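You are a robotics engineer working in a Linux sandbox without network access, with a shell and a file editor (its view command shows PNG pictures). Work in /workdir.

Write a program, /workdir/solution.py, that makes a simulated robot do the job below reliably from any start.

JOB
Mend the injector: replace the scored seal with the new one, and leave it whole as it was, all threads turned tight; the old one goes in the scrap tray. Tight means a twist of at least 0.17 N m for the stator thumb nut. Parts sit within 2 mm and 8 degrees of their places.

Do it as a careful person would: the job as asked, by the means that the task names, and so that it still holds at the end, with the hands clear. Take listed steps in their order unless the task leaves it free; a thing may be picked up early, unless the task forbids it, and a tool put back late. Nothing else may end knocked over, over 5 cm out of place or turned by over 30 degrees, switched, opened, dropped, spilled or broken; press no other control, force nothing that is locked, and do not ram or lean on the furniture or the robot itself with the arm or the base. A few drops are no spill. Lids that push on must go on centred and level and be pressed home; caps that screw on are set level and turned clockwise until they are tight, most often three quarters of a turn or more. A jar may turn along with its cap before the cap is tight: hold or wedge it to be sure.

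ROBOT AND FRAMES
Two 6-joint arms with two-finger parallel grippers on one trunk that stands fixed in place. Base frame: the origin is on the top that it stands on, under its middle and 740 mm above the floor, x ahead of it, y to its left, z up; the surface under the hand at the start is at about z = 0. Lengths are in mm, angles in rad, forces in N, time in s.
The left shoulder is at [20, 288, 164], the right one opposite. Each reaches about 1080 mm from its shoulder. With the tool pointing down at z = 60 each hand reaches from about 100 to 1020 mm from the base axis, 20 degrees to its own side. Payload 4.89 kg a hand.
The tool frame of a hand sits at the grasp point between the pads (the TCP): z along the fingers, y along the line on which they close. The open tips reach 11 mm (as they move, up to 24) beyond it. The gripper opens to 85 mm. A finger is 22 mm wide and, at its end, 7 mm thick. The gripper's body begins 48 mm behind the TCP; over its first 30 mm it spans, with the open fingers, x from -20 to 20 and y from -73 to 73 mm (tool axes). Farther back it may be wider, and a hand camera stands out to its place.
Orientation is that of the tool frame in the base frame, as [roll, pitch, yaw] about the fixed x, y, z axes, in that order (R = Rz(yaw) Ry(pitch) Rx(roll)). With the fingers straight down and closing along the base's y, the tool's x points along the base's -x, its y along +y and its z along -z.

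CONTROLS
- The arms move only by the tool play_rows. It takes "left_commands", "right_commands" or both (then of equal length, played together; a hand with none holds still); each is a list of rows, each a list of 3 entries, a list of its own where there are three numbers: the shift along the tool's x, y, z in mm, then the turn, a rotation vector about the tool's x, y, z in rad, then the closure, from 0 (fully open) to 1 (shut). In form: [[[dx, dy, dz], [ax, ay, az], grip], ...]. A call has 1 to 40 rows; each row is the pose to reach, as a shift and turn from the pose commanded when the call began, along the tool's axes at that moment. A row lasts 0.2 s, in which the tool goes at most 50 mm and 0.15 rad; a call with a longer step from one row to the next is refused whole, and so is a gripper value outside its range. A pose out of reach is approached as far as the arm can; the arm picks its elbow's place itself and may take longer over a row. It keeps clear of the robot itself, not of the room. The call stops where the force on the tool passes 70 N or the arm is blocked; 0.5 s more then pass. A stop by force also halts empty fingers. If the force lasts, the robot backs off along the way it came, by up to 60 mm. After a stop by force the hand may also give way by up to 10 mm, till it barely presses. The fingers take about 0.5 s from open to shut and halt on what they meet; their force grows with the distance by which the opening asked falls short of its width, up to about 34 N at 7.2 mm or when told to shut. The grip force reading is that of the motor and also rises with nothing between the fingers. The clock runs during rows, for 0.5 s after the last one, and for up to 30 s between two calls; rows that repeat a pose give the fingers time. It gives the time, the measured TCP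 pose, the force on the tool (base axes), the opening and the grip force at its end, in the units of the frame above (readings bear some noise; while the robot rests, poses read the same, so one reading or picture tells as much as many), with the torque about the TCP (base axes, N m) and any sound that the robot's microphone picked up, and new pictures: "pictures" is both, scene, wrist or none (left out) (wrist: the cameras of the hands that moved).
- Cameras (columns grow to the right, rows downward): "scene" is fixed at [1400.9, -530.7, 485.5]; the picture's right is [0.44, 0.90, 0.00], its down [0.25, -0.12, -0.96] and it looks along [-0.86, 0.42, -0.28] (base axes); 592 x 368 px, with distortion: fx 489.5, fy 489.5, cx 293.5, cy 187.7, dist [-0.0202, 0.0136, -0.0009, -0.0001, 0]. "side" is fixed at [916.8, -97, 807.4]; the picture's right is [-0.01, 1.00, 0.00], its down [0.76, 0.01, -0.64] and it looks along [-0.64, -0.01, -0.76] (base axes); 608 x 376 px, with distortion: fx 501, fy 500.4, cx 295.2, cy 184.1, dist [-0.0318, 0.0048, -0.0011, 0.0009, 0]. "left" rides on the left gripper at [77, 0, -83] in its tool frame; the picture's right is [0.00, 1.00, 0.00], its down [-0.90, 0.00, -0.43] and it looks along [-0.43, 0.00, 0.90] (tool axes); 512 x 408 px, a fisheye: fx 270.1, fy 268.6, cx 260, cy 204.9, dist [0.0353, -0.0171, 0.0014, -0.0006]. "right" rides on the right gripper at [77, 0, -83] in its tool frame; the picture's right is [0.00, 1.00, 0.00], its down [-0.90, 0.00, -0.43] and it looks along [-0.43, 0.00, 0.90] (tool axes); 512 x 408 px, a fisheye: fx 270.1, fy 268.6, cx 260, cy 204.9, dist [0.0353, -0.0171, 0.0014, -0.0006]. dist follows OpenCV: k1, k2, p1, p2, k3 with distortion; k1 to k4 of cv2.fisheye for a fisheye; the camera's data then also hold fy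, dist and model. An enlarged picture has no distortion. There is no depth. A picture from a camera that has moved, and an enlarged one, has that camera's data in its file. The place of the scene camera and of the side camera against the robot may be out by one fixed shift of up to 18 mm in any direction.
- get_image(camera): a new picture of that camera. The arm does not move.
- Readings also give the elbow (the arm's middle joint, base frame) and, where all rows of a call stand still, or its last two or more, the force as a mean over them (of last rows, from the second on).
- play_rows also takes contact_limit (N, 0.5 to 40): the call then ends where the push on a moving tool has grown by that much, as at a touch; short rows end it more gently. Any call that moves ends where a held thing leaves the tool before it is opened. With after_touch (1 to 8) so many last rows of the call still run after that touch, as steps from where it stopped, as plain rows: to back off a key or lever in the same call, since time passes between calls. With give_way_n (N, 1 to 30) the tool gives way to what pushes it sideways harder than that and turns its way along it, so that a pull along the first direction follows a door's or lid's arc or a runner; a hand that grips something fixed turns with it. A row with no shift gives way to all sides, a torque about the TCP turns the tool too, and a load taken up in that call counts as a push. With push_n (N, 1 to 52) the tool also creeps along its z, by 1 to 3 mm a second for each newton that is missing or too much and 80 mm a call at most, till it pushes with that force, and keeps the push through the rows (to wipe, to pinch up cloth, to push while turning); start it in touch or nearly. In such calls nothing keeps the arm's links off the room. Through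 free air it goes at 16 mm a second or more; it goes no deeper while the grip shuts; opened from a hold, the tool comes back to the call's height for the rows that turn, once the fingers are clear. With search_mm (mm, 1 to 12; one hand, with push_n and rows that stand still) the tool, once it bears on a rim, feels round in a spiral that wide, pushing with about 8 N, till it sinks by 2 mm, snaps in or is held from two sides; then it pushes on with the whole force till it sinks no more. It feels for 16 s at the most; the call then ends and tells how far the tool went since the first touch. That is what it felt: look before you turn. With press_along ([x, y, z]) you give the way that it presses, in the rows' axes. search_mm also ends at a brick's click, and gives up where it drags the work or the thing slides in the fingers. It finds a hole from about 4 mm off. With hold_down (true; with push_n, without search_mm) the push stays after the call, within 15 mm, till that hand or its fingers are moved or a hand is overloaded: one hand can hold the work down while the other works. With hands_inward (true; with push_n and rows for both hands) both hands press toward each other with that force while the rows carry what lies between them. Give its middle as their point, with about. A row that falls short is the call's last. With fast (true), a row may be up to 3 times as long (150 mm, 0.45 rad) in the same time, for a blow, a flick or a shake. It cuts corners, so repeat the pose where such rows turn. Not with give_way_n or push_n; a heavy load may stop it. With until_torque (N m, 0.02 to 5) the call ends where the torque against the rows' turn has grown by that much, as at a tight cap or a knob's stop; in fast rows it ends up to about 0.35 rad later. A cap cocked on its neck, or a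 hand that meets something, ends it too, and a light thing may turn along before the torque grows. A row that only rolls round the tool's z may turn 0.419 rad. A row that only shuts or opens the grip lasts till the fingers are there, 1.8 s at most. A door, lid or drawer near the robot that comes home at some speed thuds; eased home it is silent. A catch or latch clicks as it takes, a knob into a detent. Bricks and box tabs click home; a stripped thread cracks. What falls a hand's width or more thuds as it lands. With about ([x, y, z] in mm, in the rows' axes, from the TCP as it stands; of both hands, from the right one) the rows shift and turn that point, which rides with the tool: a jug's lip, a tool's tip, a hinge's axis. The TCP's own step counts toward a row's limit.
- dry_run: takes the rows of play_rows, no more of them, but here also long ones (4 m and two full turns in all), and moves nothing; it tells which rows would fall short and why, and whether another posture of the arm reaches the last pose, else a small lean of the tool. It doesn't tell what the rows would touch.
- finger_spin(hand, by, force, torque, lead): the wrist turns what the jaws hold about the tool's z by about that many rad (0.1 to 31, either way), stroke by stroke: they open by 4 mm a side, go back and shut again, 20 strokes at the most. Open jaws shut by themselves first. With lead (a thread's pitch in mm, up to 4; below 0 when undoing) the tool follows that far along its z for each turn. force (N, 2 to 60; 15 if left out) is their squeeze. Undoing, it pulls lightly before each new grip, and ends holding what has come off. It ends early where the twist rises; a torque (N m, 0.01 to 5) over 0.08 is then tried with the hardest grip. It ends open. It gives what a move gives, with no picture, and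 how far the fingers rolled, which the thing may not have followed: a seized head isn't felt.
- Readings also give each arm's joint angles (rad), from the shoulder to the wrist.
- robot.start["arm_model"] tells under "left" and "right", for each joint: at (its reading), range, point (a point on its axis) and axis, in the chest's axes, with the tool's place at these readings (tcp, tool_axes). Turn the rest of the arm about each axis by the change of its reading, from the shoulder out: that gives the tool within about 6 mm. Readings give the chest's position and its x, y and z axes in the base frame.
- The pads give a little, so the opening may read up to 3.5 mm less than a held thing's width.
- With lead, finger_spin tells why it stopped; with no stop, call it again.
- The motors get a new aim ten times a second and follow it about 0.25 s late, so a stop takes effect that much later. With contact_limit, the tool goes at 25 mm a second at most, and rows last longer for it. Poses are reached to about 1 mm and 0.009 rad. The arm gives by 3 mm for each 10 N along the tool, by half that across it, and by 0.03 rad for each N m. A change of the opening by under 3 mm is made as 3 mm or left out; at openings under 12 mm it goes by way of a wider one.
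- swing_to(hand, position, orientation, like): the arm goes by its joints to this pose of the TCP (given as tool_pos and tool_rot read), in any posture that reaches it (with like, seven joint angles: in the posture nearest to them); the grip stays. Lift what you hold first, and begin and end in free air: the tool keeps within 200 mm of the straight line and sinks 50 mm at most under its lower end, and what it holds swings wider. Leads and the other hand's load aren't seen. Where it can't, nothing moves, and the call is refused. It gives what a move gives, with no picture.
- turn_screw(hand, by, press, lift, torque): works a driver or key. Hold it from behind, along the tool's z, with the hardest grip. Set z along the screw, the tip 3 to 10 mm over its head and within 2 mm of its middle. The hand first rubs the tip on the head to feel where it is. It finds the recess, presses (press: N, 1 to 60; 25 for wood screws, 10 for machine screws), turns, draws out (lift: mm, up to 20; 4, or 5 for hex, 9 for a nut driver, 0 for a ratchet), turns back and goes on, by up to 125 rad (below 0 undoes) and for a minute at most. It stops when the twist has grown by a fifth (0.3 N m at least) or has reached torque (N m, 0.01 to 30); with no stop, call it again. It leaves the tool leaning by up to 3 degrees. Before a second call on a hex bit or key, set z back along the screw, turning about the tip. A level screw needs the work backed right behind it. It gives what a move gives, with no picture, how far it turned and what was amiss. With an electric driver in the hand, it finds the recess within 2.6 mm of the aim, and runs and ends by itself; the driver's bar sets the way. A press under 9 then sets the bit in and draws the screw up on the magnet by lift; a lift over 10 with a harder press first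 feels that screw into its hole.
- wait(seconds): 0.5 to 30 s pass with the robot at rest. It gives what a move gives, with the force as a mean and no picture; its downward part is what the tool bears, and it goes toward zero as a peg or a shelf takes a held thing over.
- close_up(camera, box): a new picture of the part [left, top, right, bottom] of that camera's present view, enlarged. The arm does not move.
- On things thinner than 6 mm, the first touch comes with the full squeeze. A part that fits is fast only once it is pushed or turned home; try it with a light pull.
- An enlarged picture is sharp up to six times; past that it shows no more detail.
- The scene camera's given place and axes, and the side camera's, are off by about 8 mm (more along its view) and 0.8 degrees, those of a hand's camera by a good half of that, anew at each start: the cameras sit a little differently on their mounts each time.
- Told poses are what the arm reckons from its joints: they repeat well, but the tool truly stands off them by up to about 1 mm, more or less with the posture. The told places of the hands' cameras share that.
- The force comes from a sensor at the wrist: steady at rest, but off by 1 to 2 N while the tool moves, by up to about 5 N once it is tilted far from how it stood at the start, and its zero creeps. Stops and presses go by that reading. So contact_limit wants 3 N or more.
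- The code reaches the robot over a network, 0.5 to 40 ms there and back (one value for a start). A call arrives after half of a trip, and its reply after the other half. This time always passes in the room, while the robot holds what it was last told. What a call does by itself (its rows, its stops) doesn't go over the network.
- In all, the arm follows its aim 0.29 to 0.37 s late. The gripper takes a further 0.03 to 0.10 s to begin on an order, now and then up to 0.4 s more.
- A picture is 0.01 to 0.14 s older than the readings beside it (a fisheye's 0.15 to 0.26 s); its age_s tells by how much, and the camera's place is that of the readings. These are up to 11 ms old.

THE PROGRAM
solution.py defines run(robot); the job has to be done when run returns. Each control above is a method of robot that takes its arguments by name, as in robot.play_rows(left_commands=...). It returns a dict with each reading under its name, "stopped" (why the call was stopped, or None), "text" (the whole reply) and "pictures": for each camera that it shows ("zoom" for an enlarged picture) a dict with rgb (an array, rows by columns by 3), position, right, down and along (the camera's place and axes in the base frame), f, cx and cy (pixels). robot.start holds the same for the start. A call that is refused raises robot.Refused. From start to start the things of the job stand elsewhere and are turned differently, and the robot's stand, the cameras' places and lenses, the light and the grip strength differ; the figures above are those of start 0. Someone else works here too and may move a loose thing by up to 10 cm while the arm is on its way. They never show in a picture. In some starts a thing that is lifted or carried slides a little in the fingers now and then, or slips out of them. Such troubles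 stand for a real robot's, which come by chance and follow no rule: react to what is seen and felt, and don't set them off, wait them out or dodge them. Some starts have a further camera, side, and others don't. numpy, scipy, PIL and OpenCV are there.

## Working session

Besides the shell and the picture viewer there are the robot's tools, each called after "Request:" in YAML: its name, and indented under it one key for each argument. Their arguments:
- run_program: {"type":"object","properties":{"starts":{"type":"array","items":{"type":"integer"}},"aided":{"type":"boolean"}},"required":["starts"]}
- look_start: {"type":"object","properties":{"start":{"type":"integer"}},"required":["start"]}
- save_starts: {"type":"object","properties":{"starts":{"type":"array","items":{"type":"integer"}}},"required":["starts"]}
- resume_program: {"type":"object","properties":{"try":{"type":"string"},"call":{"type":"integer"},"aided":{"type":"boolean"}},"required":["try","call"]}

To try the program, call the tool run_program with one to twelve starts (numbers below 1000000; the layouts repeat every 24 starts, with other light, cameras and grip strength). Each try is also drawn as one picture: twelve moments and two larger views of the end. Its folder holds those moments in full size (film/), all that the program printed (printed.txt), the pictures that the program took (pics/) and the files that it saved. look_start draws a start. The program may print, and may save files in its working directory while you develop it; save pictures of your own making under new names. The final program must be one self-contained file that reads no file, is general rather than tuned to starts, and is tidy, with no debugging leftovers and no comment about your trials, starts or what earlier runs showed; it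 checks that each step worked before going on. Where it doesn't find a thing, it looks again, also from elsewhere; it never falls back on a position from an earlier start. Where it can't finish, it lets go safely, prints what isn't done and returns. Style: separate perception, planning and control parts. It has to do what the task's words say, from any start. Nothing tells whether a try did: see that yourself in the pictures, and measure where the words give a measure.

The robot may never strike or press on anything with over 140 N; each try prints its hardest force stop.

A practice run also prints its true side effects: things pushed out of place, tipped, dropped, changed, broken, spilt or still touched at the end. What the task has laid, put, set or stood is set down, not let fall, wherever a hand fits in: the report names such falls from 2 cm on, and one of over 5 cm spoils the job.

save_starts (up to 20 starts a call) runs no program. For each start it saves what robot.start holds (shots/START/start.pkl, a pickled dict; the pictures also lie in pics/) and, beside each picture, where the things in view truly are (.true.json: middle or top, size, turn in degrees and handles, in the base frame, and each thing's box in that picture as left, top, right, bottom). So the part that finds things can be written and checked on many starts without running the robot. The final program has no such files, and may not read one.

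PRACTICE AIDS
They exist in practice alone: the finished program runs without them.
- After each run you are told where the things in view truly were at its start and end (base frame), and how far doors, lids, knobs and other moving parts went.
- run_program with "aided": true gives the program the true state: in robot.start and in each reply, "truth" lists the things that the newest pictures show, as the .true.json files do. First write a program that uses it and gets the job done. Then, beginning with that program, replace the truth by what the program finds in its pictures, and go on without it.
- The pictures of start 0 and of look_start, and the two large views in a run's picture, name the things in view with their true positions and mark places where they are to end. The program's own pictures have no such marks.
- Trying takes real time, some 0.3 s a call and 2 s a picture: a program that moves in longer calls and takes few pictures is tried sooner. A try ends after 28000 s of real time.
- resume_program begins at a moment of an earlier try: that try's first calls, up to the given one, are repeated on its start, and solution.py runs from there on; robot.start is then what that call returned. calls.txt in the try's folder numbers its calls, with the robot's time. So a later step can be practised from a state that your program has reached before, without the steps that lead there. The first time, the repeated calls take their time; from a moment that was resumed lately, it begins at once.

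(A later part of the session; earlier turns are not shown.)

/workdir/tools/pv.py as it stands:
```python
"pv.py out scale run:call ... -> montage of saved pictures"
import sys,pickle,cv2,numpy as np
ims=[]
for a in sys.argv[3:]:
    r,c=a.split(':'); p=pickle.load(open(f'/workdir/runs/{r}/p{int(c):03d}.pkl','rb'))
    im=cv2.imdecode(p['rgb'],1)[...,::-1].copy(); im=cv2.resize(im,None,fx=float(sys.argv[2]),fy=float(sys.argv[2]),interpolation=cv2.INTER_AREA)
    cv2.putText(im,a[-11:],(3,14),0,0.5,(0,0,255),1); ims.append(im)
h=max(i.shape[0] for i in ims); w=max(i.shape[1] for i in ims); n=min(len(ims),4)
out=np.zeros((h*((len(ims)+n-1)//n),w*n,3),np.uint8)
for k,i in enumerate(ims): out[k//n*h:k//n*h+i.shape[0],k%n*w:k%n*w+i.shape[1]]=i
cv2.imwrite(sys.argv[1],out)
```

Request:
run_program:
  starts: [39,40,42,48,49,50,51,52,53,54,55,56]

```text
start 39: the program ran to its end; ended at 1182 s after 665 calls; force stops 0; side effects: none; picture: runs/026_start39/film.png
truly, at the start (base frame, mm): new seal middle [171.0, 306.0, 4.0], turned -156.0 degrees; valve stator middle [138.0, 63.0, 81.0], turned 86.0 degrees; stator thumb nut middle [108.0, 65.0, 99.0], turned 86.0 degrees; stator thumb nut middle [151.0, 36.0, 99.0], turned 86.0 degrees; stator thumb nut middle [155.0, 88.0, 99.0], turned 86.0 degrees; scrap top [132.0, -157.0, 4.0], turned 86.0 degrees; injector body middle [138.0, 63.0, 49.0], turned 86.0 degrees
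truly, at the end (base frame, mm): new seal middle [138.0, 63.0, 71.0], turned -35.0 degrees; valve stator middle [138.0, 64.0, 81.0], turned 86.0 degrees; stator thumb nut middle [108.0, 65.0, 99.0], turned -128.0 degrees; stator thumb nut middle [151.0, 36.0, 99.0], turned -119.0 degrees; stator thumb nut middle [155.0, 88.0, 99.0], turned 78.0 degrees; scored seal middle [129.0, -158.0, 8.0], turned 143.0 degrees; scrap top [132.0, -157.0, 4.0], turned 86.0 degrees; injector body middle [138.0, 63.0, 49.0], turned 86.0 degrees; scrap tray middle [132.0, -157.0, 13.0], turned 86.0 degrees; leaflet middle [-189.0, -34.0, 133.0], turned 81.0 degrees
[136] FAULT ['pull_off<scrap', 0, 112] feel<lift<pull_off<scrap_old_seal
[137] Trying again: injected: the held thing left the tool.
[181] Trying again: the new seal isn't between the fingers.
[352] Trying again: the new seal doesn't go on.
[565] Trying again: the right hand didn't get there: stopped in row 6 (right hand): the held thing left the tool; the commanded pose is now the measured one.
[661] The injector is mended, and the old seal is in the scrap tray.
[665] real 1396 cpu 34

start 40: the program ran to its end; ended at 1141 s after 545 calls; force stops 0; side effects: none; picture: runs/026_start40/film.png
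truly, at the start (base frame, mm): new seal middle [97.0, 190.0, 4.0], turned -131.0 degrees; valve stator middle [136.0, 45.0, 81.0], turned 89.0 degrees; stator thumb nut middle [106.0, 45.0, 99.0], turned 89.0 degrees; stator thumb nut middle [151.0, 19.0, 99.0], turned 89.0 degrees; stator thumb nut middle [152.0, 71.0, 99.0], turned 89.0 degrees; scrap top [144.0, -175.0, 4.0], turned 89.0 degrees
truly, at the end (base frame, mm): new seal middle [137.0, 45.0, 71.0], turned -151.0 degrees; valve stator middle [137.0, 44.0, 81.0], turned 89.0 degrees; stator thumb nut middle [107.0, 45.0, 99.0], turned 13.0 degrees; stator thumb nut middle [151.0, 18.0, 99.0], turned -115.0 degrees; stator thumb nut middle [152.0, 70.0, 99.0], turned -111.0 degrees; scored seal middle [174.0, -176.0, 8.0], turned -51.0 degrees; scrap top [144.0, -175.0, 4.0], turned 89.0 degrees; injector body middle [137.0, 45.0, 49.0], turned 89.0 degrees; leaflet middle [-160.0, 141.0, 133.0], turned 88.0 degrees; scrap tray middle [144.0, -175.0, 13.0], turned 89.0 degrees
[50] FAULT ['lower<set_aside<remove_nut', 0, 75, 0, 0.28] move<lower<set_aside<remove_nut
[51] Trying again: the right hand didn't get there: injected: the held thing left the tool.
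[220] FAULT ['lower<set_aside<remove_stator', 0, 80] move<lower<set_aside<remove_stator
[221] Trying again: the right hand didn't get there: injected: the held thing left the tool.
[249] FAULT ['lower<scrap', 0, 70] move<lower<scrap_old_seal
[250] Trying again: the right hand didn't get there: injected: the held thing left the tool.
[266] FAULT ['withdraw<pick<fit_new', 0, 60] move<withdraw<pick<fit_new_seal
[267] Trying again: the right hand didn't get there: injected: the held thing left the tool.
[441] FAULT ['mate<fit_nut', 0, 152] feel<mate<fit_nut
[442] Trying again: injected: the held thing left the tool.
[541] The injector is mended, and the old seal is in the scrap tray.
[545] real 1399 cpu 28

start 42: the program ran to its end; ended at 2234 s after 1551 calls; force stops 0; side effects: iv seal on the floor; iv nut was dropped, not set down; iv nut was dropped, not set down; iv nut was dropped, not set down; picture: runs/026_start42/film.png
truly, at the start (base frame, mm): new seal middle [210.0, 168.0, 4.0], turned 124.0 degrees; valve stator middle [156.0, 20.0, 81.0], turned 80.0 degrees; stator thumb nut middle [126.0, 25.0, 99.0], turned 80.0 degrees; stator thumb nut middle [166.0, -8.0, 99.0], turned 80.0 degrees; stator thumb nut middle [175.0, 43.0, 99.0], turned 80.0 degrees; scrap top [129.0, -198.0, 4.0], turned 80.0 degrees
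truly, at the end (base frame, mm): new seal middle [471.0, 1222.0, -724.0], turned -80.0 degrees; valve stator middle [40.0, 159.0, 19.0], turned 82.0 degrees; stator thumb nut middle [192.0, -115.0, 12.0], turned -135.0 degrees; stator thumb nut middle [242.0, -4.0, 12.0], turned -112.0 degrees; stator thumb nut middle [156.0, 155.0, 12.0], turned 11.0 degrees; scored seal middle [130.0, -194.0, 8.0], turned 2.0 degrees; scrap top [129.0, -198.0, 4.0], turned 80.0 degrees; injector body middle [156.0, 20.0, 49.0], turned 80.0 degrees; scrap tray middle [129.0, -198.0, 13.0], turned 80.0 degrees
[48] FAULT ['travel<lower<set_aside<remove_nut', 0, 0] move<travel<lower<set_aside<remove_nut
[49] Trying again: the left hand didn't get there: injected: the held thing left the tool.
[181] FAULT ['travel<sight_tray<scrap', 0, 0] move<travel<sight_tray<scrap_old_seal
[182] Trying again: the left hand didn't get there: injected: the held thing left the tool.
[228] Trying again: the new seal isn't between the fingers.
[274] FAULT ['sight_injector<fit_new', 0, 0] move<travel<look_at<sight_injector<fit_new_seal
[275] Trying again: the left hand didn't get there: injected: the held thing left the tool.
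[334] Trying again: the new seal isn't between the fingers.
[758] Trying again: the new seal isn't to be seen.
[1119] Trying again: the new seal isn't between the fingers.
[1284] Trying again: the new seal isn't to be seen.
[1366] Trying again: the new seal isn't between the fingers.
[1547] Giving up: the new seal isn't to be seen. Not done: fit the new seal; put the stator back; screw the first nut tight; screw the second nut tight; screw the third nut tight.
[1551] real 2260 cpu 92

start 48: the program ran to its end; ended at 979 s after 488 calls; force stops 0; side effects: none; picture: runs/026_start48/film.png
truly, at the start (base frame, mm): new seal middle [217.0, 36.0, 4.0], turned 21.0 degrees; valve stator middle [317.0, -105.0, 81.0], turned 142.0 degrees; stator thumb nut middle [299.0, -128.0, 99.0], turned 142.0 degrees; stator thumb nut middle [347.0, -109.0, 99.0], turned 142.0 degrees; stator thumb nut middle [306.0, -77.0, 99.0], turned 142.0 degrees; scrap top [497.0, -231.0, 4.0], turned 142.0 degrees; leaflet middle [242.0, -275.0, 133.0], turned 131.0 degrees; scrap tray middle [497.0, -231.0, 13.0], turned 142.0 degrees; injector body middle [317.0, -105.0, 49.0], turned 142.0 degrees
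truly, at the end (base frame, mm): new seal middle [317.0, -104.0, 71.0], turned 23.0 degrees; valve stator middle [317.0, -104.0, 81.0], turned 143.0 degrees; stator thumb nut middle [299.0, -128.0, 99.0], turned 125.0 degrees; stator thumb nut middle [347.0, -108.0, 99.0], turned -57.0 degrees; stator thumb nut middle [306.0, -77.0, 99.0], turned -72.0 degrees; scored seal middle [499.0, -236.0, 8.0], turned 148.0 degrees; scrap top [497.0, -231.0, 4.0], turned 142.0 degrees; injector body middle [317.0, -104.0, 49.0], turned 142.0 degrees; leaflet middle [242.0, -275.0, 133.0], turned 131.0 degrees; scrap tray middle [497.0, -231.0, 13.0], turned 142.0 degrees
[48] Trying again: the left hand didn't get there: stopped in row 7 (left hand): the held thing left the tool; the commanded pose is now the measured one.
[243] Trying again: the left hand didn't get there: stopped in row 5 (left hand): the held thing left the tool; the commanded pose is now the measured one.
[430] Trying again: the third nut has slid in the fingers.
[484] The injector is mended, and the old seal is in the scrap tray.
[488] real 1170 cpu 22

start 49: the program ran to its end; ended at 781 s after 364 calls; force stops 0; side effects: none; picture: runs/026_start49/film.png
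truly, at the start (base frame, mm): new seal middle [46.0, 156.0, 4.0], turned 132.0 degrees; valve stator middle [119.0, 44.0, 81.0], turned 98.0 degrees; stator thumb nut middle [89.0, 40.0, 99.0], turned 98.0 degrees; stator thumb nut middle [138.0, 21.0, 99.0], turned 98.0 degrees; stator thumb nut middle [130.0, 72.0, 99.0], turned 98.0 degrees; scrap top [160.0, -172.0, 4.0], turned 98.0 degrees
truly, at the end (base frame, mm): new seal middle [119.0, 44.0, 71.0], turned 99.0 degrees; valve stator middle [118.0, 45.0, 81.0], turned 98.0 degrees; stator thumb nut middle [89.0, 40.0, 99.0], turned -117.0 degrees; stator thumb nut middle [137.0, 21.0, 99.0], turned -108.0 degrees; stator thumb nut middle [130.0, 72.0, 99.0], turned -101.0 degrees; scored seal middle [158.0, -176.0, 8.0], turned 94.0 degrees; scrap top [160.0, -172.0, 4.0], turned 98.0 degrees; injector body middle [119.0, 45.0, 49.0], turned 98.0 degrees; leaflet middle [-163.0, 31.0, 133.0], turned 98.0 degrees; scrap tray middle [160.0, -172.0, 13.0], turned 98.0 degrees
[360] The injector is mended, and the old seal is in the scrap tray.
[364] real 1065 cpu 14

start 50: the program ran to its end; ended at 849 s after 402 calls; force stops 0; side effects: none; picture: runs/026_start50/film.png
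truly, at the start (base frame, mm): new seal middle [156.0, -247.0, 4.0], turned 120.0 degrees; valve stator middle [168.0, -128.0, 81.0], turned -89.0 degrees; stator thumb nut middle [198.0, -127.0, 99.0], turned -89.0 degrees; stator thumb nut middle [153.0, -102.0, 99.0], turned -89.0 degrees; stator thumb nut middle [154.0, -154.0, 99.0], turned -89.0 degrees; scrap top [154.0, 92.0, 4.0], turned -89.0 degrees; leaflet middle [397.0, -215.0, 133.0], turned -83.0 degrees; lint free wipes box middle [568.0, -569.0, 35.0], turned -82.0 degrees; amber bottle middle [564.0, -854.0, 88.0], turned -8.0 degrees; chemical jar middle [435.0, -867.0, 43.0], turned 8.0 degrees
truly, at the end (base frame, mm): new seal middle [168.0, -128.0, 71.0], turned 31.0 degrees; valve stator middle [168.0, -128.0, 81.0], turned -89.0 degrees; stator thumb nut middle [198.0, -127.0, 99.0], turned 60.0 degrees; stator thumb nut middle [153.0, -102.0, 99.0], turned 53.0 degrees; stator thumb nut middle [154.0, -154.0, 99.0], turned 73.0 degrees; scored seal middle [151.0, 88.0, 8.0], turned -87.0 degrees; scrap top [154.0, 92.0, 4.0], turned -89.0 degrees; injector body middle [168.0, -128.0, 49.0], turned -89.0 degrees; leaflet middle [397.0, -215.0, 133.0], turned -83.0 degrees; scrap tray middle [154.0, 92.0, 13.0], turned -89.0 degrees
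[398] The injector is mended, and the old seal is in the scrap tray.
[402] real 1086 cpu 14

start 51: the program ran to its end; ended at 803 s after 363 calls; force stops 0; side effects: none; picture: runs/026_start51/film.png
truly, at the start (base frame, mm): new seal middle [275.0, -210.0, 4.0], turned -161.0 degrees; valve stator middle [177.0, -44.0, 81.0], turned -58.0 degrees; stator thumb nut middle [202.0, -28.0, 99.0], turned -58.0 degrees; stator thumb nut middle [150.0, -30.0, 99.0], turned -58.0 degrees; stator thumb nut middle [178.0, -74.0, 99.0], turned -58.0 degrees; scrap top [52.0, 137.0, 4.0], turned -58.0 degrees; leaflet middle [506.0, 39.0, 133.0], turned -43.0 degrees; lint free wipes box middle [746.0, -220.0, 35.0], turned -51.0 degrees; chemical jar middle [782.0, -545.0, 43.0], turned 39.0 degrees
truly, at the end (base frame, mm): new seal middle [177.0, -44.0, 71.0], turned -178.0 degrees; valve stator middle [176.0, -45.0, 81.0], turned -58.0 degrees; stator thumb nut middle [202.0, -28.0, 99.0], turned 112.0 degrees; stator thumb nut middle [150.0, -30.0, 99.0], turned 105.0 degrees; stator thumb nut middle [177.0, -74.0, 99.0], turned 102.0 degrees; scored seal middle [52.0, 132.0, 8.0], turned -55.0 degrees; scrap top [52.0, 137.0, 4.0], turned -58.0 degrees; injector body middle [177.0, -44.0, 49.0], turned -58.0 degrees; scrap tray middle [52.0, 137.0, 13.0], turned -58.0 degrees; leaflet middle [506.0, 39.0, 133.0], turned -43.0 degrees
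[359] The injector is mended, and the old seal is in the scrap tray.
[363] real 1105 cpu 13

start 52: the program ran to its end; ended at 845 s after 368 calls; force stops 0; side effects: none; picture: runs/026_start52/film.png
truly, at the start (base frame, mm): new seal middle [178.0, 211.0, 4.0], turned -123.0 degrees; valve stator middle [85.0, 135.0, 81.0], turned 96.0 degrees; stator thumb nut middle [55.0, 132.0, 99.0], turned 96.0 degrees; stator thumb nut middle [103.0, 111.0, 99.0], turned 96.0 degrees; stator thumb nut middle [97.0, 163.0, 99.0], turned 96.0 degrees; scrap top [118.0, -82.0, 4.0], turned 96.0 degrees
truly, at the end (base frame, mm): new seal middle [85.0, 135.0, 71.0], turned -144.0 degrees; valve stator middle [86.0, 135.0, 81.0], turned 96.0 degrees; stator thumb nut middle [55.0, 132.0, 99.0], turned -115.0 degrees; stator thumb nut middle [103.0, 111.0, 99.0], turned -113.0 degrees; stator thumb nut middle [97.0, 163.0, 99.0], turned -113.0 degrees; scored seal middle [122.0, -81.0, 8.0], turned -49.0 degrees; scrap top [118.0, -82.0, 4.0], turned 96.0 degrees; injector body middle [85.0, 135.0, 49.0], turned 96.0 degrees; leaflet middle [-190.0, 222.0, 133.0], turned 94.0 degrees; scrap tray middle [118.0, -82.0, 13.0], turned 96.0 degrees
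[364] The injector is mended, and the old seal is in the scrap tray.
[368] real 1070 cpu 14

start 53: the program ran to its end; ended at 1386 s after 684 calls; force stops 0; side effects: none; picture: runs/026_start53/film.png
truly, at the start (base frame, mm): new seal middle [375.0, 110.0, 4.0], turned -176.0 degrees; valve stator middle [339.0, -60.0, 81.0], turned 123.0 degrees; stator thumb nut middle [314.0, -76.0, 99.0], turned 123.0 degrees; stator thumb nut middle [366.0, -73.0, 99.0], turned 123.0 degrees; stator thumb nut middle [337.0, -30.0, 99.0], turned 123.0 degrees; scrap top [468.0, -238.0, 4.0], turned 123.0 degrees; leaflet middle [151.0, -244.0, 133.0], turned 127.0 degrees; injector body middle [339.0, -60.0, 49.0], turned 123.0 degrees; scrap tray middle [468.0, -238.0, 13.0], turned 123.0 degrees
truly, at the end (base frame, mm): new seal middle [339.0, -60.0, 71.0], turned 123.0 degrees; valve stator middle [338.0, -60.0, 81.0], turned 123.0 degrees; stator thumb nut middle [313.0, -76.0, 99.0], turned -71.0 degrees; stator thumb nut middle [365.0, -73.0, 99.0], turned -82.0 degrees; stator thumb nut middle [337.0, -30.0, 99.0], turned -73.0 degrees; scored seal middle [468.0, -243.0, 8.0], turned 130.0 degrees; scrap top [468.0, -238.0, 4.0], turned 123.0 degrees; injector body middle [338.0, -60.0, 49.0], turned 123.0 degrees; leaflet middle [151.0, -244.0, 133.0], turned 127.0 degrees; scrap tray middle [468.0, -238.0, 13.0], turned 123.0 degrees
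[214] Trying again: the stator has slid in the fingers.
[233] Trying again: the stator isn't between the fingers.
[396] Trying again: the stator isn't to be seen.
[680] The injector is mended, and the old seal is in the scrap tray.
[684] real 1558 cpu 177

start 54: the program ran to its end; ended at 855 s after 380 calls; force stops 0; side effects: none; picture: runs/026_start54/film.png
truly, at the start (base frame, mm): new seal middle [146.0, 50.0, 4.0], turned 63.0 degrees; valve stator middle [124.0, -80.0, 81.0], turned 134.0 degrees; stator thumb nut middle [102.0, -101.0, 99.0], turned 134.0 degrees; stator thumb nut middle [153.0, -89.0, 99.0], turned 134.0 degrees; stator thumb nut middle [117.0, -51.0, 99.0], turned 134.0 degrees; scrap top [284.0, -232.0, 4.0], turned 134.0 degrees
truly, at the end (base frame, mm): new seal middle [124.0, -80.0, 71.0], turned 14.0 degrees; valve stator middle [124.0, -80.0, 81.0], turned 133.0 degrees; stator thumb nut middle [102.0, -101.0, 99.0], turned -56.0 degrees; stator thumb nut middle [153.0, -88.0, 99.0], turned -71.0 degrees; stator thumb nut middle [117.0, -51.0, 99.0], turned -69.0 degrees; scored seal middle [284.0, -238.0, 8.0], turned -21.0 degrees; scrap top [284.0, -232.0, 4.0], turned 134.0 degrees; injector body middle [124.0, -80.0, 49.0], turned 134.0 degrees; leaflet middle [-126.0, -163.0, 133.0], turned 122.0 degrees; scrap tray middle [284.0, -232.0, 13.0], turned 134.0 degrees
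[376] The injector is mended, and the old seal is in the scrap tray.
[380] real 1108 cpu 14

start 55: the program ran to its end; ended at 949 s after 457 calls; force stops 0; side effects: none; picture: runs/026_start55/film.png
truly, at the start (base frame, mm): new seal middle [507.0, 19.0, 4.0], turned 104.0 degrees; valve stator middle [317.0, 94.0, 81.0], turned 34.0 degrees; stator thumb nut middle [300.0, 119.0, 99.0], turned 34.0 degrees; stator thumb nut middle [304.0, 67.0, 99.0], turned 34.0 degrees; stator thumb nut middle [347.0, 97.0, 99.0], turned 34.0 degrees; scrap top [141.0, -38.0, 4.0], turned 34.0 degrees; leaflet middle [279.0, 345.0, 133.0], turned 42.0 degrees; injector body middle [317.0, 94.0, 49.0], turned 34.0 degrees; scrap tray middle [141.0, -38.0, 13.0], turned 34.0 degrees
truly, at the end (base frame, mm): new seal middle [317.0, 95.0, 71.0], turned 34.0 degrees; valve stator middle [317.0, 95.0, 81.0], turned 34.0 degrees; stator thumb nut middle [300.0, 119.0, 99.0], turned -177.0 degrees; stator thumb nut middle [304.0, 68.0, 99.0], turned -178.0 degrees; stator thumb nut middle [347.0, 97.0, 99.0], turned 68.0 degrees; scored seal middle [145.0, -37.0, 8.0], turned 39.0 degrees; scrap top [141.0, -38.0, 4.0], turned 34.0 degrees; injector body middle [317.0, 95.0, 49.0], turned 34.0 degrees; leaflet middle [279.0, 345.0, 133.0], turned 42.0 degrees; scrap tray middle [141.0, -38.0, 13.0], turned 34.0 degrees
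[164] Trying again: the right hand didn't get there: stopped in row 7 (right hand): the held thing left the tool; the commanded pose is now the measured one.
[358] Trying again: the right hand didn't get there: stopped in row 6 (right hand): the held thing left the tool; the commanded pose is now the measured one.
[453] The injector is mended, and the old seal is in the scrap tray.
[457] real 1170 cpu 18

start 56: the program ran to its end; ended at 840 s after 383 calls; force stops 0; side effects: none; picture: runs/026_start56/film.png
truly, at the start (base frame, mm): new seal middle [187.0, -298.0, 4.0], turned -11.0 degrees; valve stator middle [268.0, -105.0, 81.0], turned -80.0 degrees; stator thumb nut middle [298.0, -100.0, 99.0], turned -80.0 degrees; stator thumb nut middle [249.0, -82.0, 99.0], turned -80.0 degrees; stator thumb nut middle [258.0, -133.0, 99.0], turned -80.0 degrees; scrap top [222.0, 110.0, 4.0], turned -80.0 degrees; leaflet middle [576.0, -173.0, 133.0], turned -89.0 degrees; lint free wipes box middle [727.0, -484.0, 35.0], turned -73.0 degrees; injector body middle [268.0, -105.0, 49.0], turned -80.0 degrees
truly, at the end (base frame, mm): new seal middle [268.0, -105.0, 71.0], turned -80.0 degrees; valve stator middle [268.0, -105.0, 81.0], turned -81.0 degrees; stator thumb nut middle [298.0, -100.0, 99.0], turned 73.0 degrees; stator thumb nut middle [249.0, -82.0, 99.0], turned 79.0 degrees; stator thumb nut middle [258.0, -133.0, 99.0], turned 64.0 degrees; scored seal middle [220.0, 106.0, 8.0], turned -75.0 degrees; scrap top [222.0, 110.0, 4.0], turned -80.0 degrees; injector body middle [268.0, -105.0, 49.0], turned -81.0 degrees; leaflet middle [576.0, -173.0, 133.0], turned -89.0 degrees; scrap tray middle [222.0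, 110.0, 13.0], turned -80.0 degrees
[52] Trying again: the left hand didn't get there: stopped in row 5 (left hand): the held thing left the tool; the commanded pose is now the measured one.
[379] The injector is mended, and the old seal is in the scrap tray.
[383] real 1086 cpu 14
```

```bash
cd /workdir && rm -rf data/src_026 && cp -r src data/src_026; tools/lg 026_start42 222 340 150 | grep -v -E "move<travel|DRY" | cut -c1-150 | sed 's/<look_at<views_around<small_part_lie<examine<locate<retrieve<recover//'; grep -n "fit_shape" runs/026_start42/log.txt | awk '{print $NF}' | cut -c1-4 | tr '\n' ' '
```

```text
#222 close_up close_view<look_at<sight<pick<fit_new_seal
   measure GROOVE_MARKS guess [215.27 177.04   0.  ] 9.0 -> [210.29 168.01   0.07   9.  ] [0. 0.] fit 1.00
#225 471 l move<settle<close_on<pick<fit_new_seal [211.3, 171.0, 68.1] 94 F [0.5, -0.4, 0.0] Tz 0.0 w 41.9 0.1
#226 472 l move<settle<close_on<pick<fit_new_seal [210.3, 170.4, 67.9] 94 F [0.2, -0.6, -0.3] Tz -0.01 w 41.9 0.0
#227 475 l feel<close_on<pick<fit_new_seal [211.0, 170.5, 26.3] 94 F [0.3, -0.2, -0.2] Tz 0.0 w 41.9 0.0
#228 476 l jaws<close_on<pick<fit_new_seal [211.0, 170.5, 26.3] 94 F [0.6, -0.5, -0.2] Tz -0.01 w 21.8 0.0
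Trying again: the new seal isn't between the fingers.
#229 477 l strain<let_go<recover [210.7, 170.5, 27.5] 94 F [0.5, -0.4, -0.2] Tz -0.01 w 21.8 0.1
#230 484 l feel<let_go<recover [209.8, 170.3, 181.2] 94 F [0.9, -0.6, -0.6] Tz -0.02 w 22.1 0.1
#233 close_up close_view<look_at<sight_injector<retrieve<recover
   measure BODY_MARKS guess [156.05  20.1    1.4 ] 0.0 -> [155.66  20.15   1.4    0.  ] [0. 0.] fit 1.00
#236 close_up close_view
#240 get_image wide_view<search<locate<retrieve<recover
#244 close_up close_view
#248 close_up close_view
#252 close_up close_view
   fit_shape blob [278.63 115.69   7.  ] -> [280.13 118.69  13.75] [0.06 0.91 0.41] 0.5332305563503055
#255 close_up close_view
#259 close_up close_view
#263 close_up close_view
   fit_shape blob [303.06 185.3    4.  ] -> [301.81 186.55   5.5 ] [-0.3   0.07  0.95] 0.9732877808617769
   measure GROOVE_MARKS guess [300.47 186.86   0.07] 9.8 -> [301.61 186.43   0.1    7.08] [-15.  31.] fit 0.99
   measure GROOVE_MARKS guess [300.47 186.86   0.07] 9.8 -> [301.63 186.25   0.1    8.55] [ 3. -3.] fit 0.99
   measure GROOVE_MARKS guess [300.47 186.86   0.07] 9.8 -> [301.99 186.71   0.1    8.11] [15.  3.] fit 1.00
#266 close_up close_view<look_at<sight<pick<fit_new_seal
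   measure GROOVE_MARKS guess [301.84 186.51   0.1 ] 9.0 -> [301.9  186.52   0.1    9.  ] [0. 0.] fit 1.00
#269 529 l move<settle<close_on<pick<fit_new_seal [302.1, 188.4, 68.4] -84 F [0.5, -0.9, 0.0] Tz -0.02 w 41.9 0.1
#270 530 l move<settle<close_on<pick<fit_new_seal [301.6, 189.1, 67.6] -84 F [0.5, -0.7, 0.4] Tz -0.02 w 41.6 0.0
#271 533 l feel<close_on<pick<fit_new_seal [301.7, 189.4, 26.6] -84 F [0.5, -0.6, 0.2] Tz -0.01 w 41.6 0.2
#272 534 l jaws<close_on<pick<fit_new_seal [301.7, 189.4, 26.8] -84 F [0.7, -0.7, 1.0] Tz -0.02 w 32.0 34.2
#273 536 l move<withdraw<pick<fit_new_seal [300.6, 189.2, 182.0] -84 F [0.9, -0.4, -0.5] Tz -0.02 w 32.0 34.0
Trying again: the left hand didn't get there: injected: the held thing left the tool.
#276 541 l strain<let_go<recover [234.2, 112.4, 181.7] -111 F [0.3, -0.4, -0.1] Tz -0.03 w 21.8 0.1 heard: thud
#277 542 l jaws<release<let_go<recover [234.2, 112.4, 181.7] -111 F [0.4, -0.4, -0.4] Tz -0.01 w 42.9 0.1
#278 543 l feel<let_go<recover [234.2, 112.4, 181.8] -111 F [0.4, -0.3, -0.5] Tz -0.03 w 42.9 0.0
#281 close_up close_view<look_at<sight_injector<retrieve<recover
   measure BODY_MARKS guess [155.66  20.15   1.4 ] 0.0 -> [155.76  20.3    1.4    0.  ] [0. 0.] fit 0.98
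#284 close_up close_view
#288 close_up close_view
#292 close_up close_view
   fit_shape blob [278.36 116.15  19.  ] -> [281.86 119.15  15.25] [0.19 0.86 0.48] 0.5806175464648605
#296 get_image wide_view<search<locate<retrieve<recover
#299 close_up close_view
#303 close_up close_view
#307 close_up close_view
   fit_shape blob [281.28 120.77   7.  ] -> [279.78 118.77  13.  ] [-0.18 -0.88 -0.44] 0.4326948268483211
#310 close_up close_view
#314 close_up close_view
#318 close_up close_view
   fit_shape blob [300.63   0.93   7.  ] -> [300.13  -1.32  12.25] [0.21 0.87 0.44] 0.5223920979529529
#321 close_up close_view
#325 close_up close_view
#329 close_up close_view
   fit_shape blob [261.27 -99.4   28.  ] -> [ 260.77 -100.4    20.5 ] [ 0.33  0.71 -0.62] 0.6895738759393994
#332 608 l move<settle<close_on<seize<retrieve<recover [257.6, -106.7, 64.9] -115 F [0.9, -1.3, 0.5] Tz 0.06 w 42.9 0.0
#333 610 l feel<close_on<seize<retrieve<recover [257.4, -106.4, 32.4] -115 F [0.6, -1.8, 0.8] Tz 0.06 w 42.9 0.1
#334 611 l jaws<close_on<seize<retrieve<recover [257.4, -106.4, 32.4] -115 F [0.8, -1.5, 0.8] Tz 0.05 w 23.7 5.3
Trying again: the new seal isn't between the fingers.
#335 612 l strain<let_go<recover [257.5, -106.6, 32.2] -115 F [0.3, -0.2, 6.4] Tz 0.08 w 23.0 37.3
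#336 619 l feel<let_go<recover [257.8, -106.9, 178.3] -115 F [0.5, -1.4, -0.6] Tz 0.02 w 23.0 36.8
#339 close_up close_view<look_at<sight_injector<retrieve<recover
   measure BODY_MARKS guess [155.76  20.3    1.4 ] 0.0 -> [156.15  19.98   1.4    0.  ] [0. 0.] fit 0.96
0.95 0.96 0.92 0.53 0.97 0.58 0.43 0.52 0.68 0.24 0.62 0.62 0.59 0.27 0.26 0.28 0.27 0.30 0.30 0.23 0.57 0.22 0.21 0.29 0.26 0.62 0.25 0.27 0.25 0.26 0.26 0.27 0.27 0.24 0.25 0.27 0.25 0.25 0.23 0.62 0.25 0.29 0.58 0.58 0.26 0.26 0.23 0.63 0.23 0.22 0.27 0.24 0.23 0.28 0.53 0.25 0.22 0.23 0.37 0.26 0.26 0.67 0.62 0.55 0.53 0.39 0.38 0.53 0.55 0.51 0.62 0.64 0.53 0.42 0.66 0.24 0.67 0.41 0.62 0.38 0.39 0.50 0.40 
```

```bash
cd /workdir && tools/lg 026_start53 203 262 175 | grep -v -E "move<travel|DRY" | sed 's/<look_at<views_around<stator_lie<examine<locate<retrieve<recover//'; grep -n -B1 -E "STATOR_MARKS.*fit (0\.[5-9]|1)" runs/026_start53/log.txt | cut -c1-150 | tail -22
```

```text
#204 439 l move<settle<close_on<pick<fit_stator [536.6, 39.2, 65.6] -150 F [-0.5, 0.2, 0.2] Tz 0.01 w 42.0 0.1
#205 440 l feel<close_on<pick<fit_stator [537.2, 38.8, 47.9] -150 F [0.0, 0.2, 0.1] Tz 0.01 w 42.0 0.0
#206 441 l jaws<close_on<pick<fit_stator [537.1, 38.8, 47.9] -150 F [0.2, -0.4, 0.3] Tz -0.02 w 34.0 41.5
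#207 443 l move<withdraw<pick<fit_stator [536.7, 38.6, 179.8] -150 F [0.2, 0.6, -4.9] Tz 0.01 w 34.0 41.2
#210 close_up close_view<look_at<sight_injector<fit_stator
   measure BODY_MARKS guess [338.49 -59.6    2.16] 0.0 -> [338.74 -59.76   2.16   0.  ] [0. 0.] fit 0.79
#213 448 l move<mate<fit_stator [336.9, -61.2, 165.4] -146 F [-0.1, 0.4, -4.8] Tz 0.02 w 34.0 40.6
#214 close_up close_view<check_grip<mate<fit_stator
   measure PORT_MARKS guess [338.98 -59.81   2.16] 155.5 -> [338.92 -59.99   2.11 151.59] [ 1. -4.] fit 1.00
Trying again: the stator has slid in the fingers.
#215 449 l strain<let_go<recover [336.9, -61.2, 165.4] -146 F [0.1, 0.5, -4.7] Tz 0.02 w 34.0 40.3
#216 451 l feel<let_go<recover [336.6, -61.1, 179.8] -146 F [0.1, 0.5, -5.6] Tz 0.01 w 34.0 41.3
#219 close_up close_view<check_grip<lower<set_aside<let_go<recover
   measure PORT_MARKS guess [540.18  39.91   2.21] 165.4 -> [540.48  39.98   2.22 165.39] [ 3. -1.] fit 1.00
   measure PORT_MARKS guess [540.18  39.91   2.21] 165.4 -> [540.48  39.98   2.21 165.38] [0. 0.] fit 1.00
#220 456 l move<lower<set_aside<let_go<recover [537.5, 38.3, 81.6] -140 F [0.6, 0.6, -4.9] Tz 0.01 w 34.0 41.0
#221 460 l feel<lower<set_aside<let_go<recover [537.4, 37.8, 51.8] -140 F [0.3, 0.5, -4.8] Tz 0.03 w 34.0 40.8 stopped in row 17 (left hand): the force on the tool changed by 
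#222 461 l jaws<release<lower<set_aside<let_go<recover [537.4, 37.8, 51.9] -140 F [0.2, 0.8, -0.1] Tz 0.02 w 43.2 0.2
#223 463 l move<withdraw<lower<set_aside<let_go<recover [537.5, 37.7, 180.0] -140 F [0.3, 0.8, -0.9] Tz 0.0 w 43.2 0.2
#226 close_up close_view<look_at<sight<pick<fit_stator
   measure STATOR_MARKS guess [539.58  39.28   2.21] 38.0 -> [539.78  39.24   2.21  38.  ] [0. 0.] fit 1.00
#229 468 l move<settle<close_on<pick<fit_stator [537.9, 37.1, 65.4] -143 F [0.1, 0.4, 0.8] Tz 0.04 w 43.2 0.0
#230 469 l move<settle<close_on<pick<fit_stator [537.9, 37.2, 65.6] -143 F [0.3, 0.5, 1.2] Tz 0.04 w 43.2 0.1
#231 470 l move<settle<close_on<pick<fit_stator [537.7, 38.6, 65.4] -143 F [0.0, 0.5, 0.3] Tz 0.02 w 43.2 0.0
#232 472 l feel<close_on<pick<fit_stator [537.8, 38.5, 47.9] -143 F [0.1, 0.5, 0.3] Tz 0.01 w 43.2 0.0
#233 473 l jaws<close_on<pick<fit_stator [537.8, 38.5, 47.8] -143 F [0.0, 0.4, 0.2] Tz 0.01 w 23.1 0.1
Trying again: the stator isn't between the fingers.
#234 474 l strain<let_go<recover [537.7, 38.5, 47.8] -143 F [0.0, 0.4, 0.3] Tz 0.01 w 23.1 0.1
#235 480 l feel<let_go<recover [537.4, 38.4, 179.7] -143 F [0.2, 0.5, -0.5] Tz 0.01 w 23.1 0.1
#238 close_up close_view<look_at<sight_injector<retrieve<recover
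   measure BODY_MARKS guess [338.74 -59.76   2.16] 0.0 -> [338.63 -59.81   2.16   0.  ] [0. 0.] fit 0.97
#241 close_up close_view
   measure STATOR_MARKS guess [539.78  39.24   2.21] 38.0 -> [578.5   42.46   1.81  93.92] [ 239. 1109.] fit 0.05
   measure STATOR_MARKS guess [539.78  39.24   2.21] 57.6 -> [581.82  62.43   1.68  59.06] [ 103. -389.] fit 0.05
   measure STATOR_MARKS guess [539.78  39.24   2.21] 77.2 -> [577.88  15.32   3.37  97.54] [-98.  71.] fit 0.19
   measure STATOR_MARKS guess [539.78  39.24   2.21] 96.8 -> [578.5   21.47   1.81  94.82] [-72.  46.] fit 0.19
   measure STATOR_MARKS guess [539.78  39.24   2.21] 116.4 -> [576.84   8.61   1.49 137.9 ] [-325.  118.] fit 0.12
   measure STATOR_MARKS guess [539.78  39.24   2.21] 136.0 -> [583.74  24.32   1.77 104.31] [-122.  207.] fit 0.19
#245 close_up close_view
   measure STATOR_MARKS guess [539.78  39.24   2.21] 38.0 -> [570.55  60.86   2.31  49.61] [ -25. -789.] fit 0.05
   measure STATOR_MARKS guess [539.78  39.24   2.21] 57.6 -> [550.05  63.45   1.85  98.14] [ -5. 105.] fit 0.19
   measure STATOR_MARKS guess [539.78  39.24   2.21] 77.2 -> [562.12  51.69   2.77 102.  ] [-462.   96.] fit 0.16
   measure STATOR_MARKS guess [539.78  39.24   2.21] 96.8 -> [576.5   64.91   1.8   86.72] [ 357. -329.] fit 0.16
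   measure STATOR_MARKS guess [539.78  39.24   2.21] 116.4 -> [561.56  56.36   2.49 108.62] [113. -32.] fit 0.13
   measure STATOR_MARKS guess [539.78  39.24   2.21] 136.0 -> [547.16  64.36   1.89 138.69] [-160. -212.] fit 0.12
#249 close_up close_view
   measure STATOR_MARKS guess [539.78  39.24   2.21] 38.0 -> [588.65  66.82   1.89  37.96] [   37. -1024.] fit 0.02
   measure STATOR_MARKS guess [539.78  39.24   2.21] 57.6 -> [595.86  63.25   3.07  68.15] [   40. -1218.] fit 0.07
   measure STATOR_MARKS guess [539.78  39.24   2.21] 77.2 -> [579.11  59.24   2.52  77.2 ] [0. 0.] fit 0.00
   measure STATOR_MARKS guess [539.78  39.24   2.21] 96.8 -> [580.45  53.24   2.82  96.8 ] [0. 0.] fit 0.00
   measure STATOR_MARKS guess [539.78  39.24   2.21] 116.4 -> [583.11  71.24   2.32 116.4 ] [0. 0.] fit 0.00
   measure STATOR_MARKS guess [539.78  39.24   2.21] 136.0 -> [585.11  77.24   2.22 136.  ] [0. 0.] fit 0.00
#253 get_image wide_view<search<locate<retrieve<recover
#257 get_image wide_view<search<locate<retrieve<recover
#262 get_image wide_view<search<locate<retrieve<recover
198-#201 close_up close_view<look_at<sight<pick<fit_stator
199:   measure STATOR_MARKS guess [539.22  40.11   2.09] 38.0 -> [539.12  40.62   2.1   38.  ] [0. 0.] fit 1.00
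--
224-#226 close_up close_view<look_at<sight<pick<fit_stator
225:   measure STATOR_MARKS guess [539.58  39.28   2.21] 38.0 -> [539.78  39.24   2.21  38.  ] [0. 0.] fit 1.00
--
652-#505 close_up close_view<look_at<views_around<stator_lie<examine<locate<retrieve<recover
653:   measure STATOR_MARKS guess [633.77  59.03   2.21] 38.0 -> [630.84  66.1    2.19  37.87] [-8.  2.] fit 1.00
--
655-#508 close_up close_view<look_at<sight<pick<fit_stator
656:   measure STATOR_MARKS guess [630.83  66.04   2.19] 38.0 -> [630.83  66.74   2.19  38.  ] [0. 0.] fit 1.00
```

```bash
cd /workdir && grep -E "wide_view" runs/026_start53/log.txt | cut -d' ' -f1 | tr '\n' ' '; grep -E "STATOR_MARKS guess.* 38.0 ->" runs/026_start53/log.txt | cut -c28-55 | uniq -c; tools/lg 026_start53 490 505 120 | grep -v STATOR_M; python3 tools/pv.py /tmp/a.png 0.7 026_start53:241 026_start53:253 026_start53:257 026_start53:262 026_start42:296 026_start42:321 026_start42:325 026_start42:329
```

```text
#4 #5 #145 #155 #253 #257 #262 #266 #270 #275 #278 #282 #287 #291 #295 #330 #334 #338 #352 #356 #360 #396 #416 #420 #425 #429 #433 #438 #441 #445 #450 #454 #458 #494 #498 #502       1 ss [539.22  40.11   2.09] 38
      1 ss [539.58  39.28   2.21] 38
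      3 ss [539.78  39.24   2.21] 38
      3 ss [323.64 -79.56   2.21] 38
      3 ss [427.93 475.68   2.21] 38
      3 ss [46.57 27.66  2.21] 38.0 
      3 ss [564.4  277.     2.21] 38
      3 ss [ 446.2  -289.3     2.21]
      3 ss [402.6  437.7    2.21] 38
      3 ss [ 352.7  -383.05    2.21]
      3 ss [539.78  39.24   2.21] 38
      3 ss [323.47 -79.48   2.21] 38
      3 ss [427.33 476.53   2.21] 38
      3 ss [79.45 33.65  2.21] 38.0 
      1 ss [633.77  59.03   2.21] 38
      1 ss [630.83  66.04   2.19] 38
#490 close_up close_view<look_at<views_around<stator_lie<examine<locate<retrieve<recover
#492 986 l move<travel<search<locate<retrieve<recover [352.4, 40.5, 332.4] -101 F [-0.6, 0.2, 0.1] Tz -0.01 w 23.1 0.0
#493 987 l move<travel<search<locate<retrieve<recover [369.6, 39.7, 339.8] -95 F [-0.3, 0.0, -0.7] Tz 0.0 w 23.1 0.0
#494 get_image wide_view<search<locate<retrieve<recover
#496 991 l move<travel<search<locate<retrieve<recover [521.0, -111.8, 340.4] 156 F [0.4, -0.3, -0.3] Tz 0.0 w 23.1 0.1
#497 992 l move<travel<search<locate<retrieve<recover [539.2, -130.5, 340.2] 142 F [0.4, 0.1, 0.3] Tz -0.02 w 23.1 0.0
#498 get_image wide_view<search<locate<retrieve<recover
#500 996 l move<travel<search<locate<retrieve<recover [539.0, -130.6, 340.4] 28 F [0.4, 0.4, -0.4] Tz -0.01 w 23.1 0.0
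#501 997 l move<travel<search<locate<retrieve<recover [539.0, -130.6, 340.4] 21 F [-0.1, 0.6, -0.4] Tz 0.0 w 23.1 0.0
#502 get_image wide_view<search<locate<retrieve<recover
#504 1000 l move<travel<look_at<views_around<stator_lie<examine<locate<retrieve<recover [653.1, 75.3, 199.9] 39 F [-0.4,
#505 close_up close_view<look_at<views_around<stator_lie<examine<locate<retrieve<recover
```

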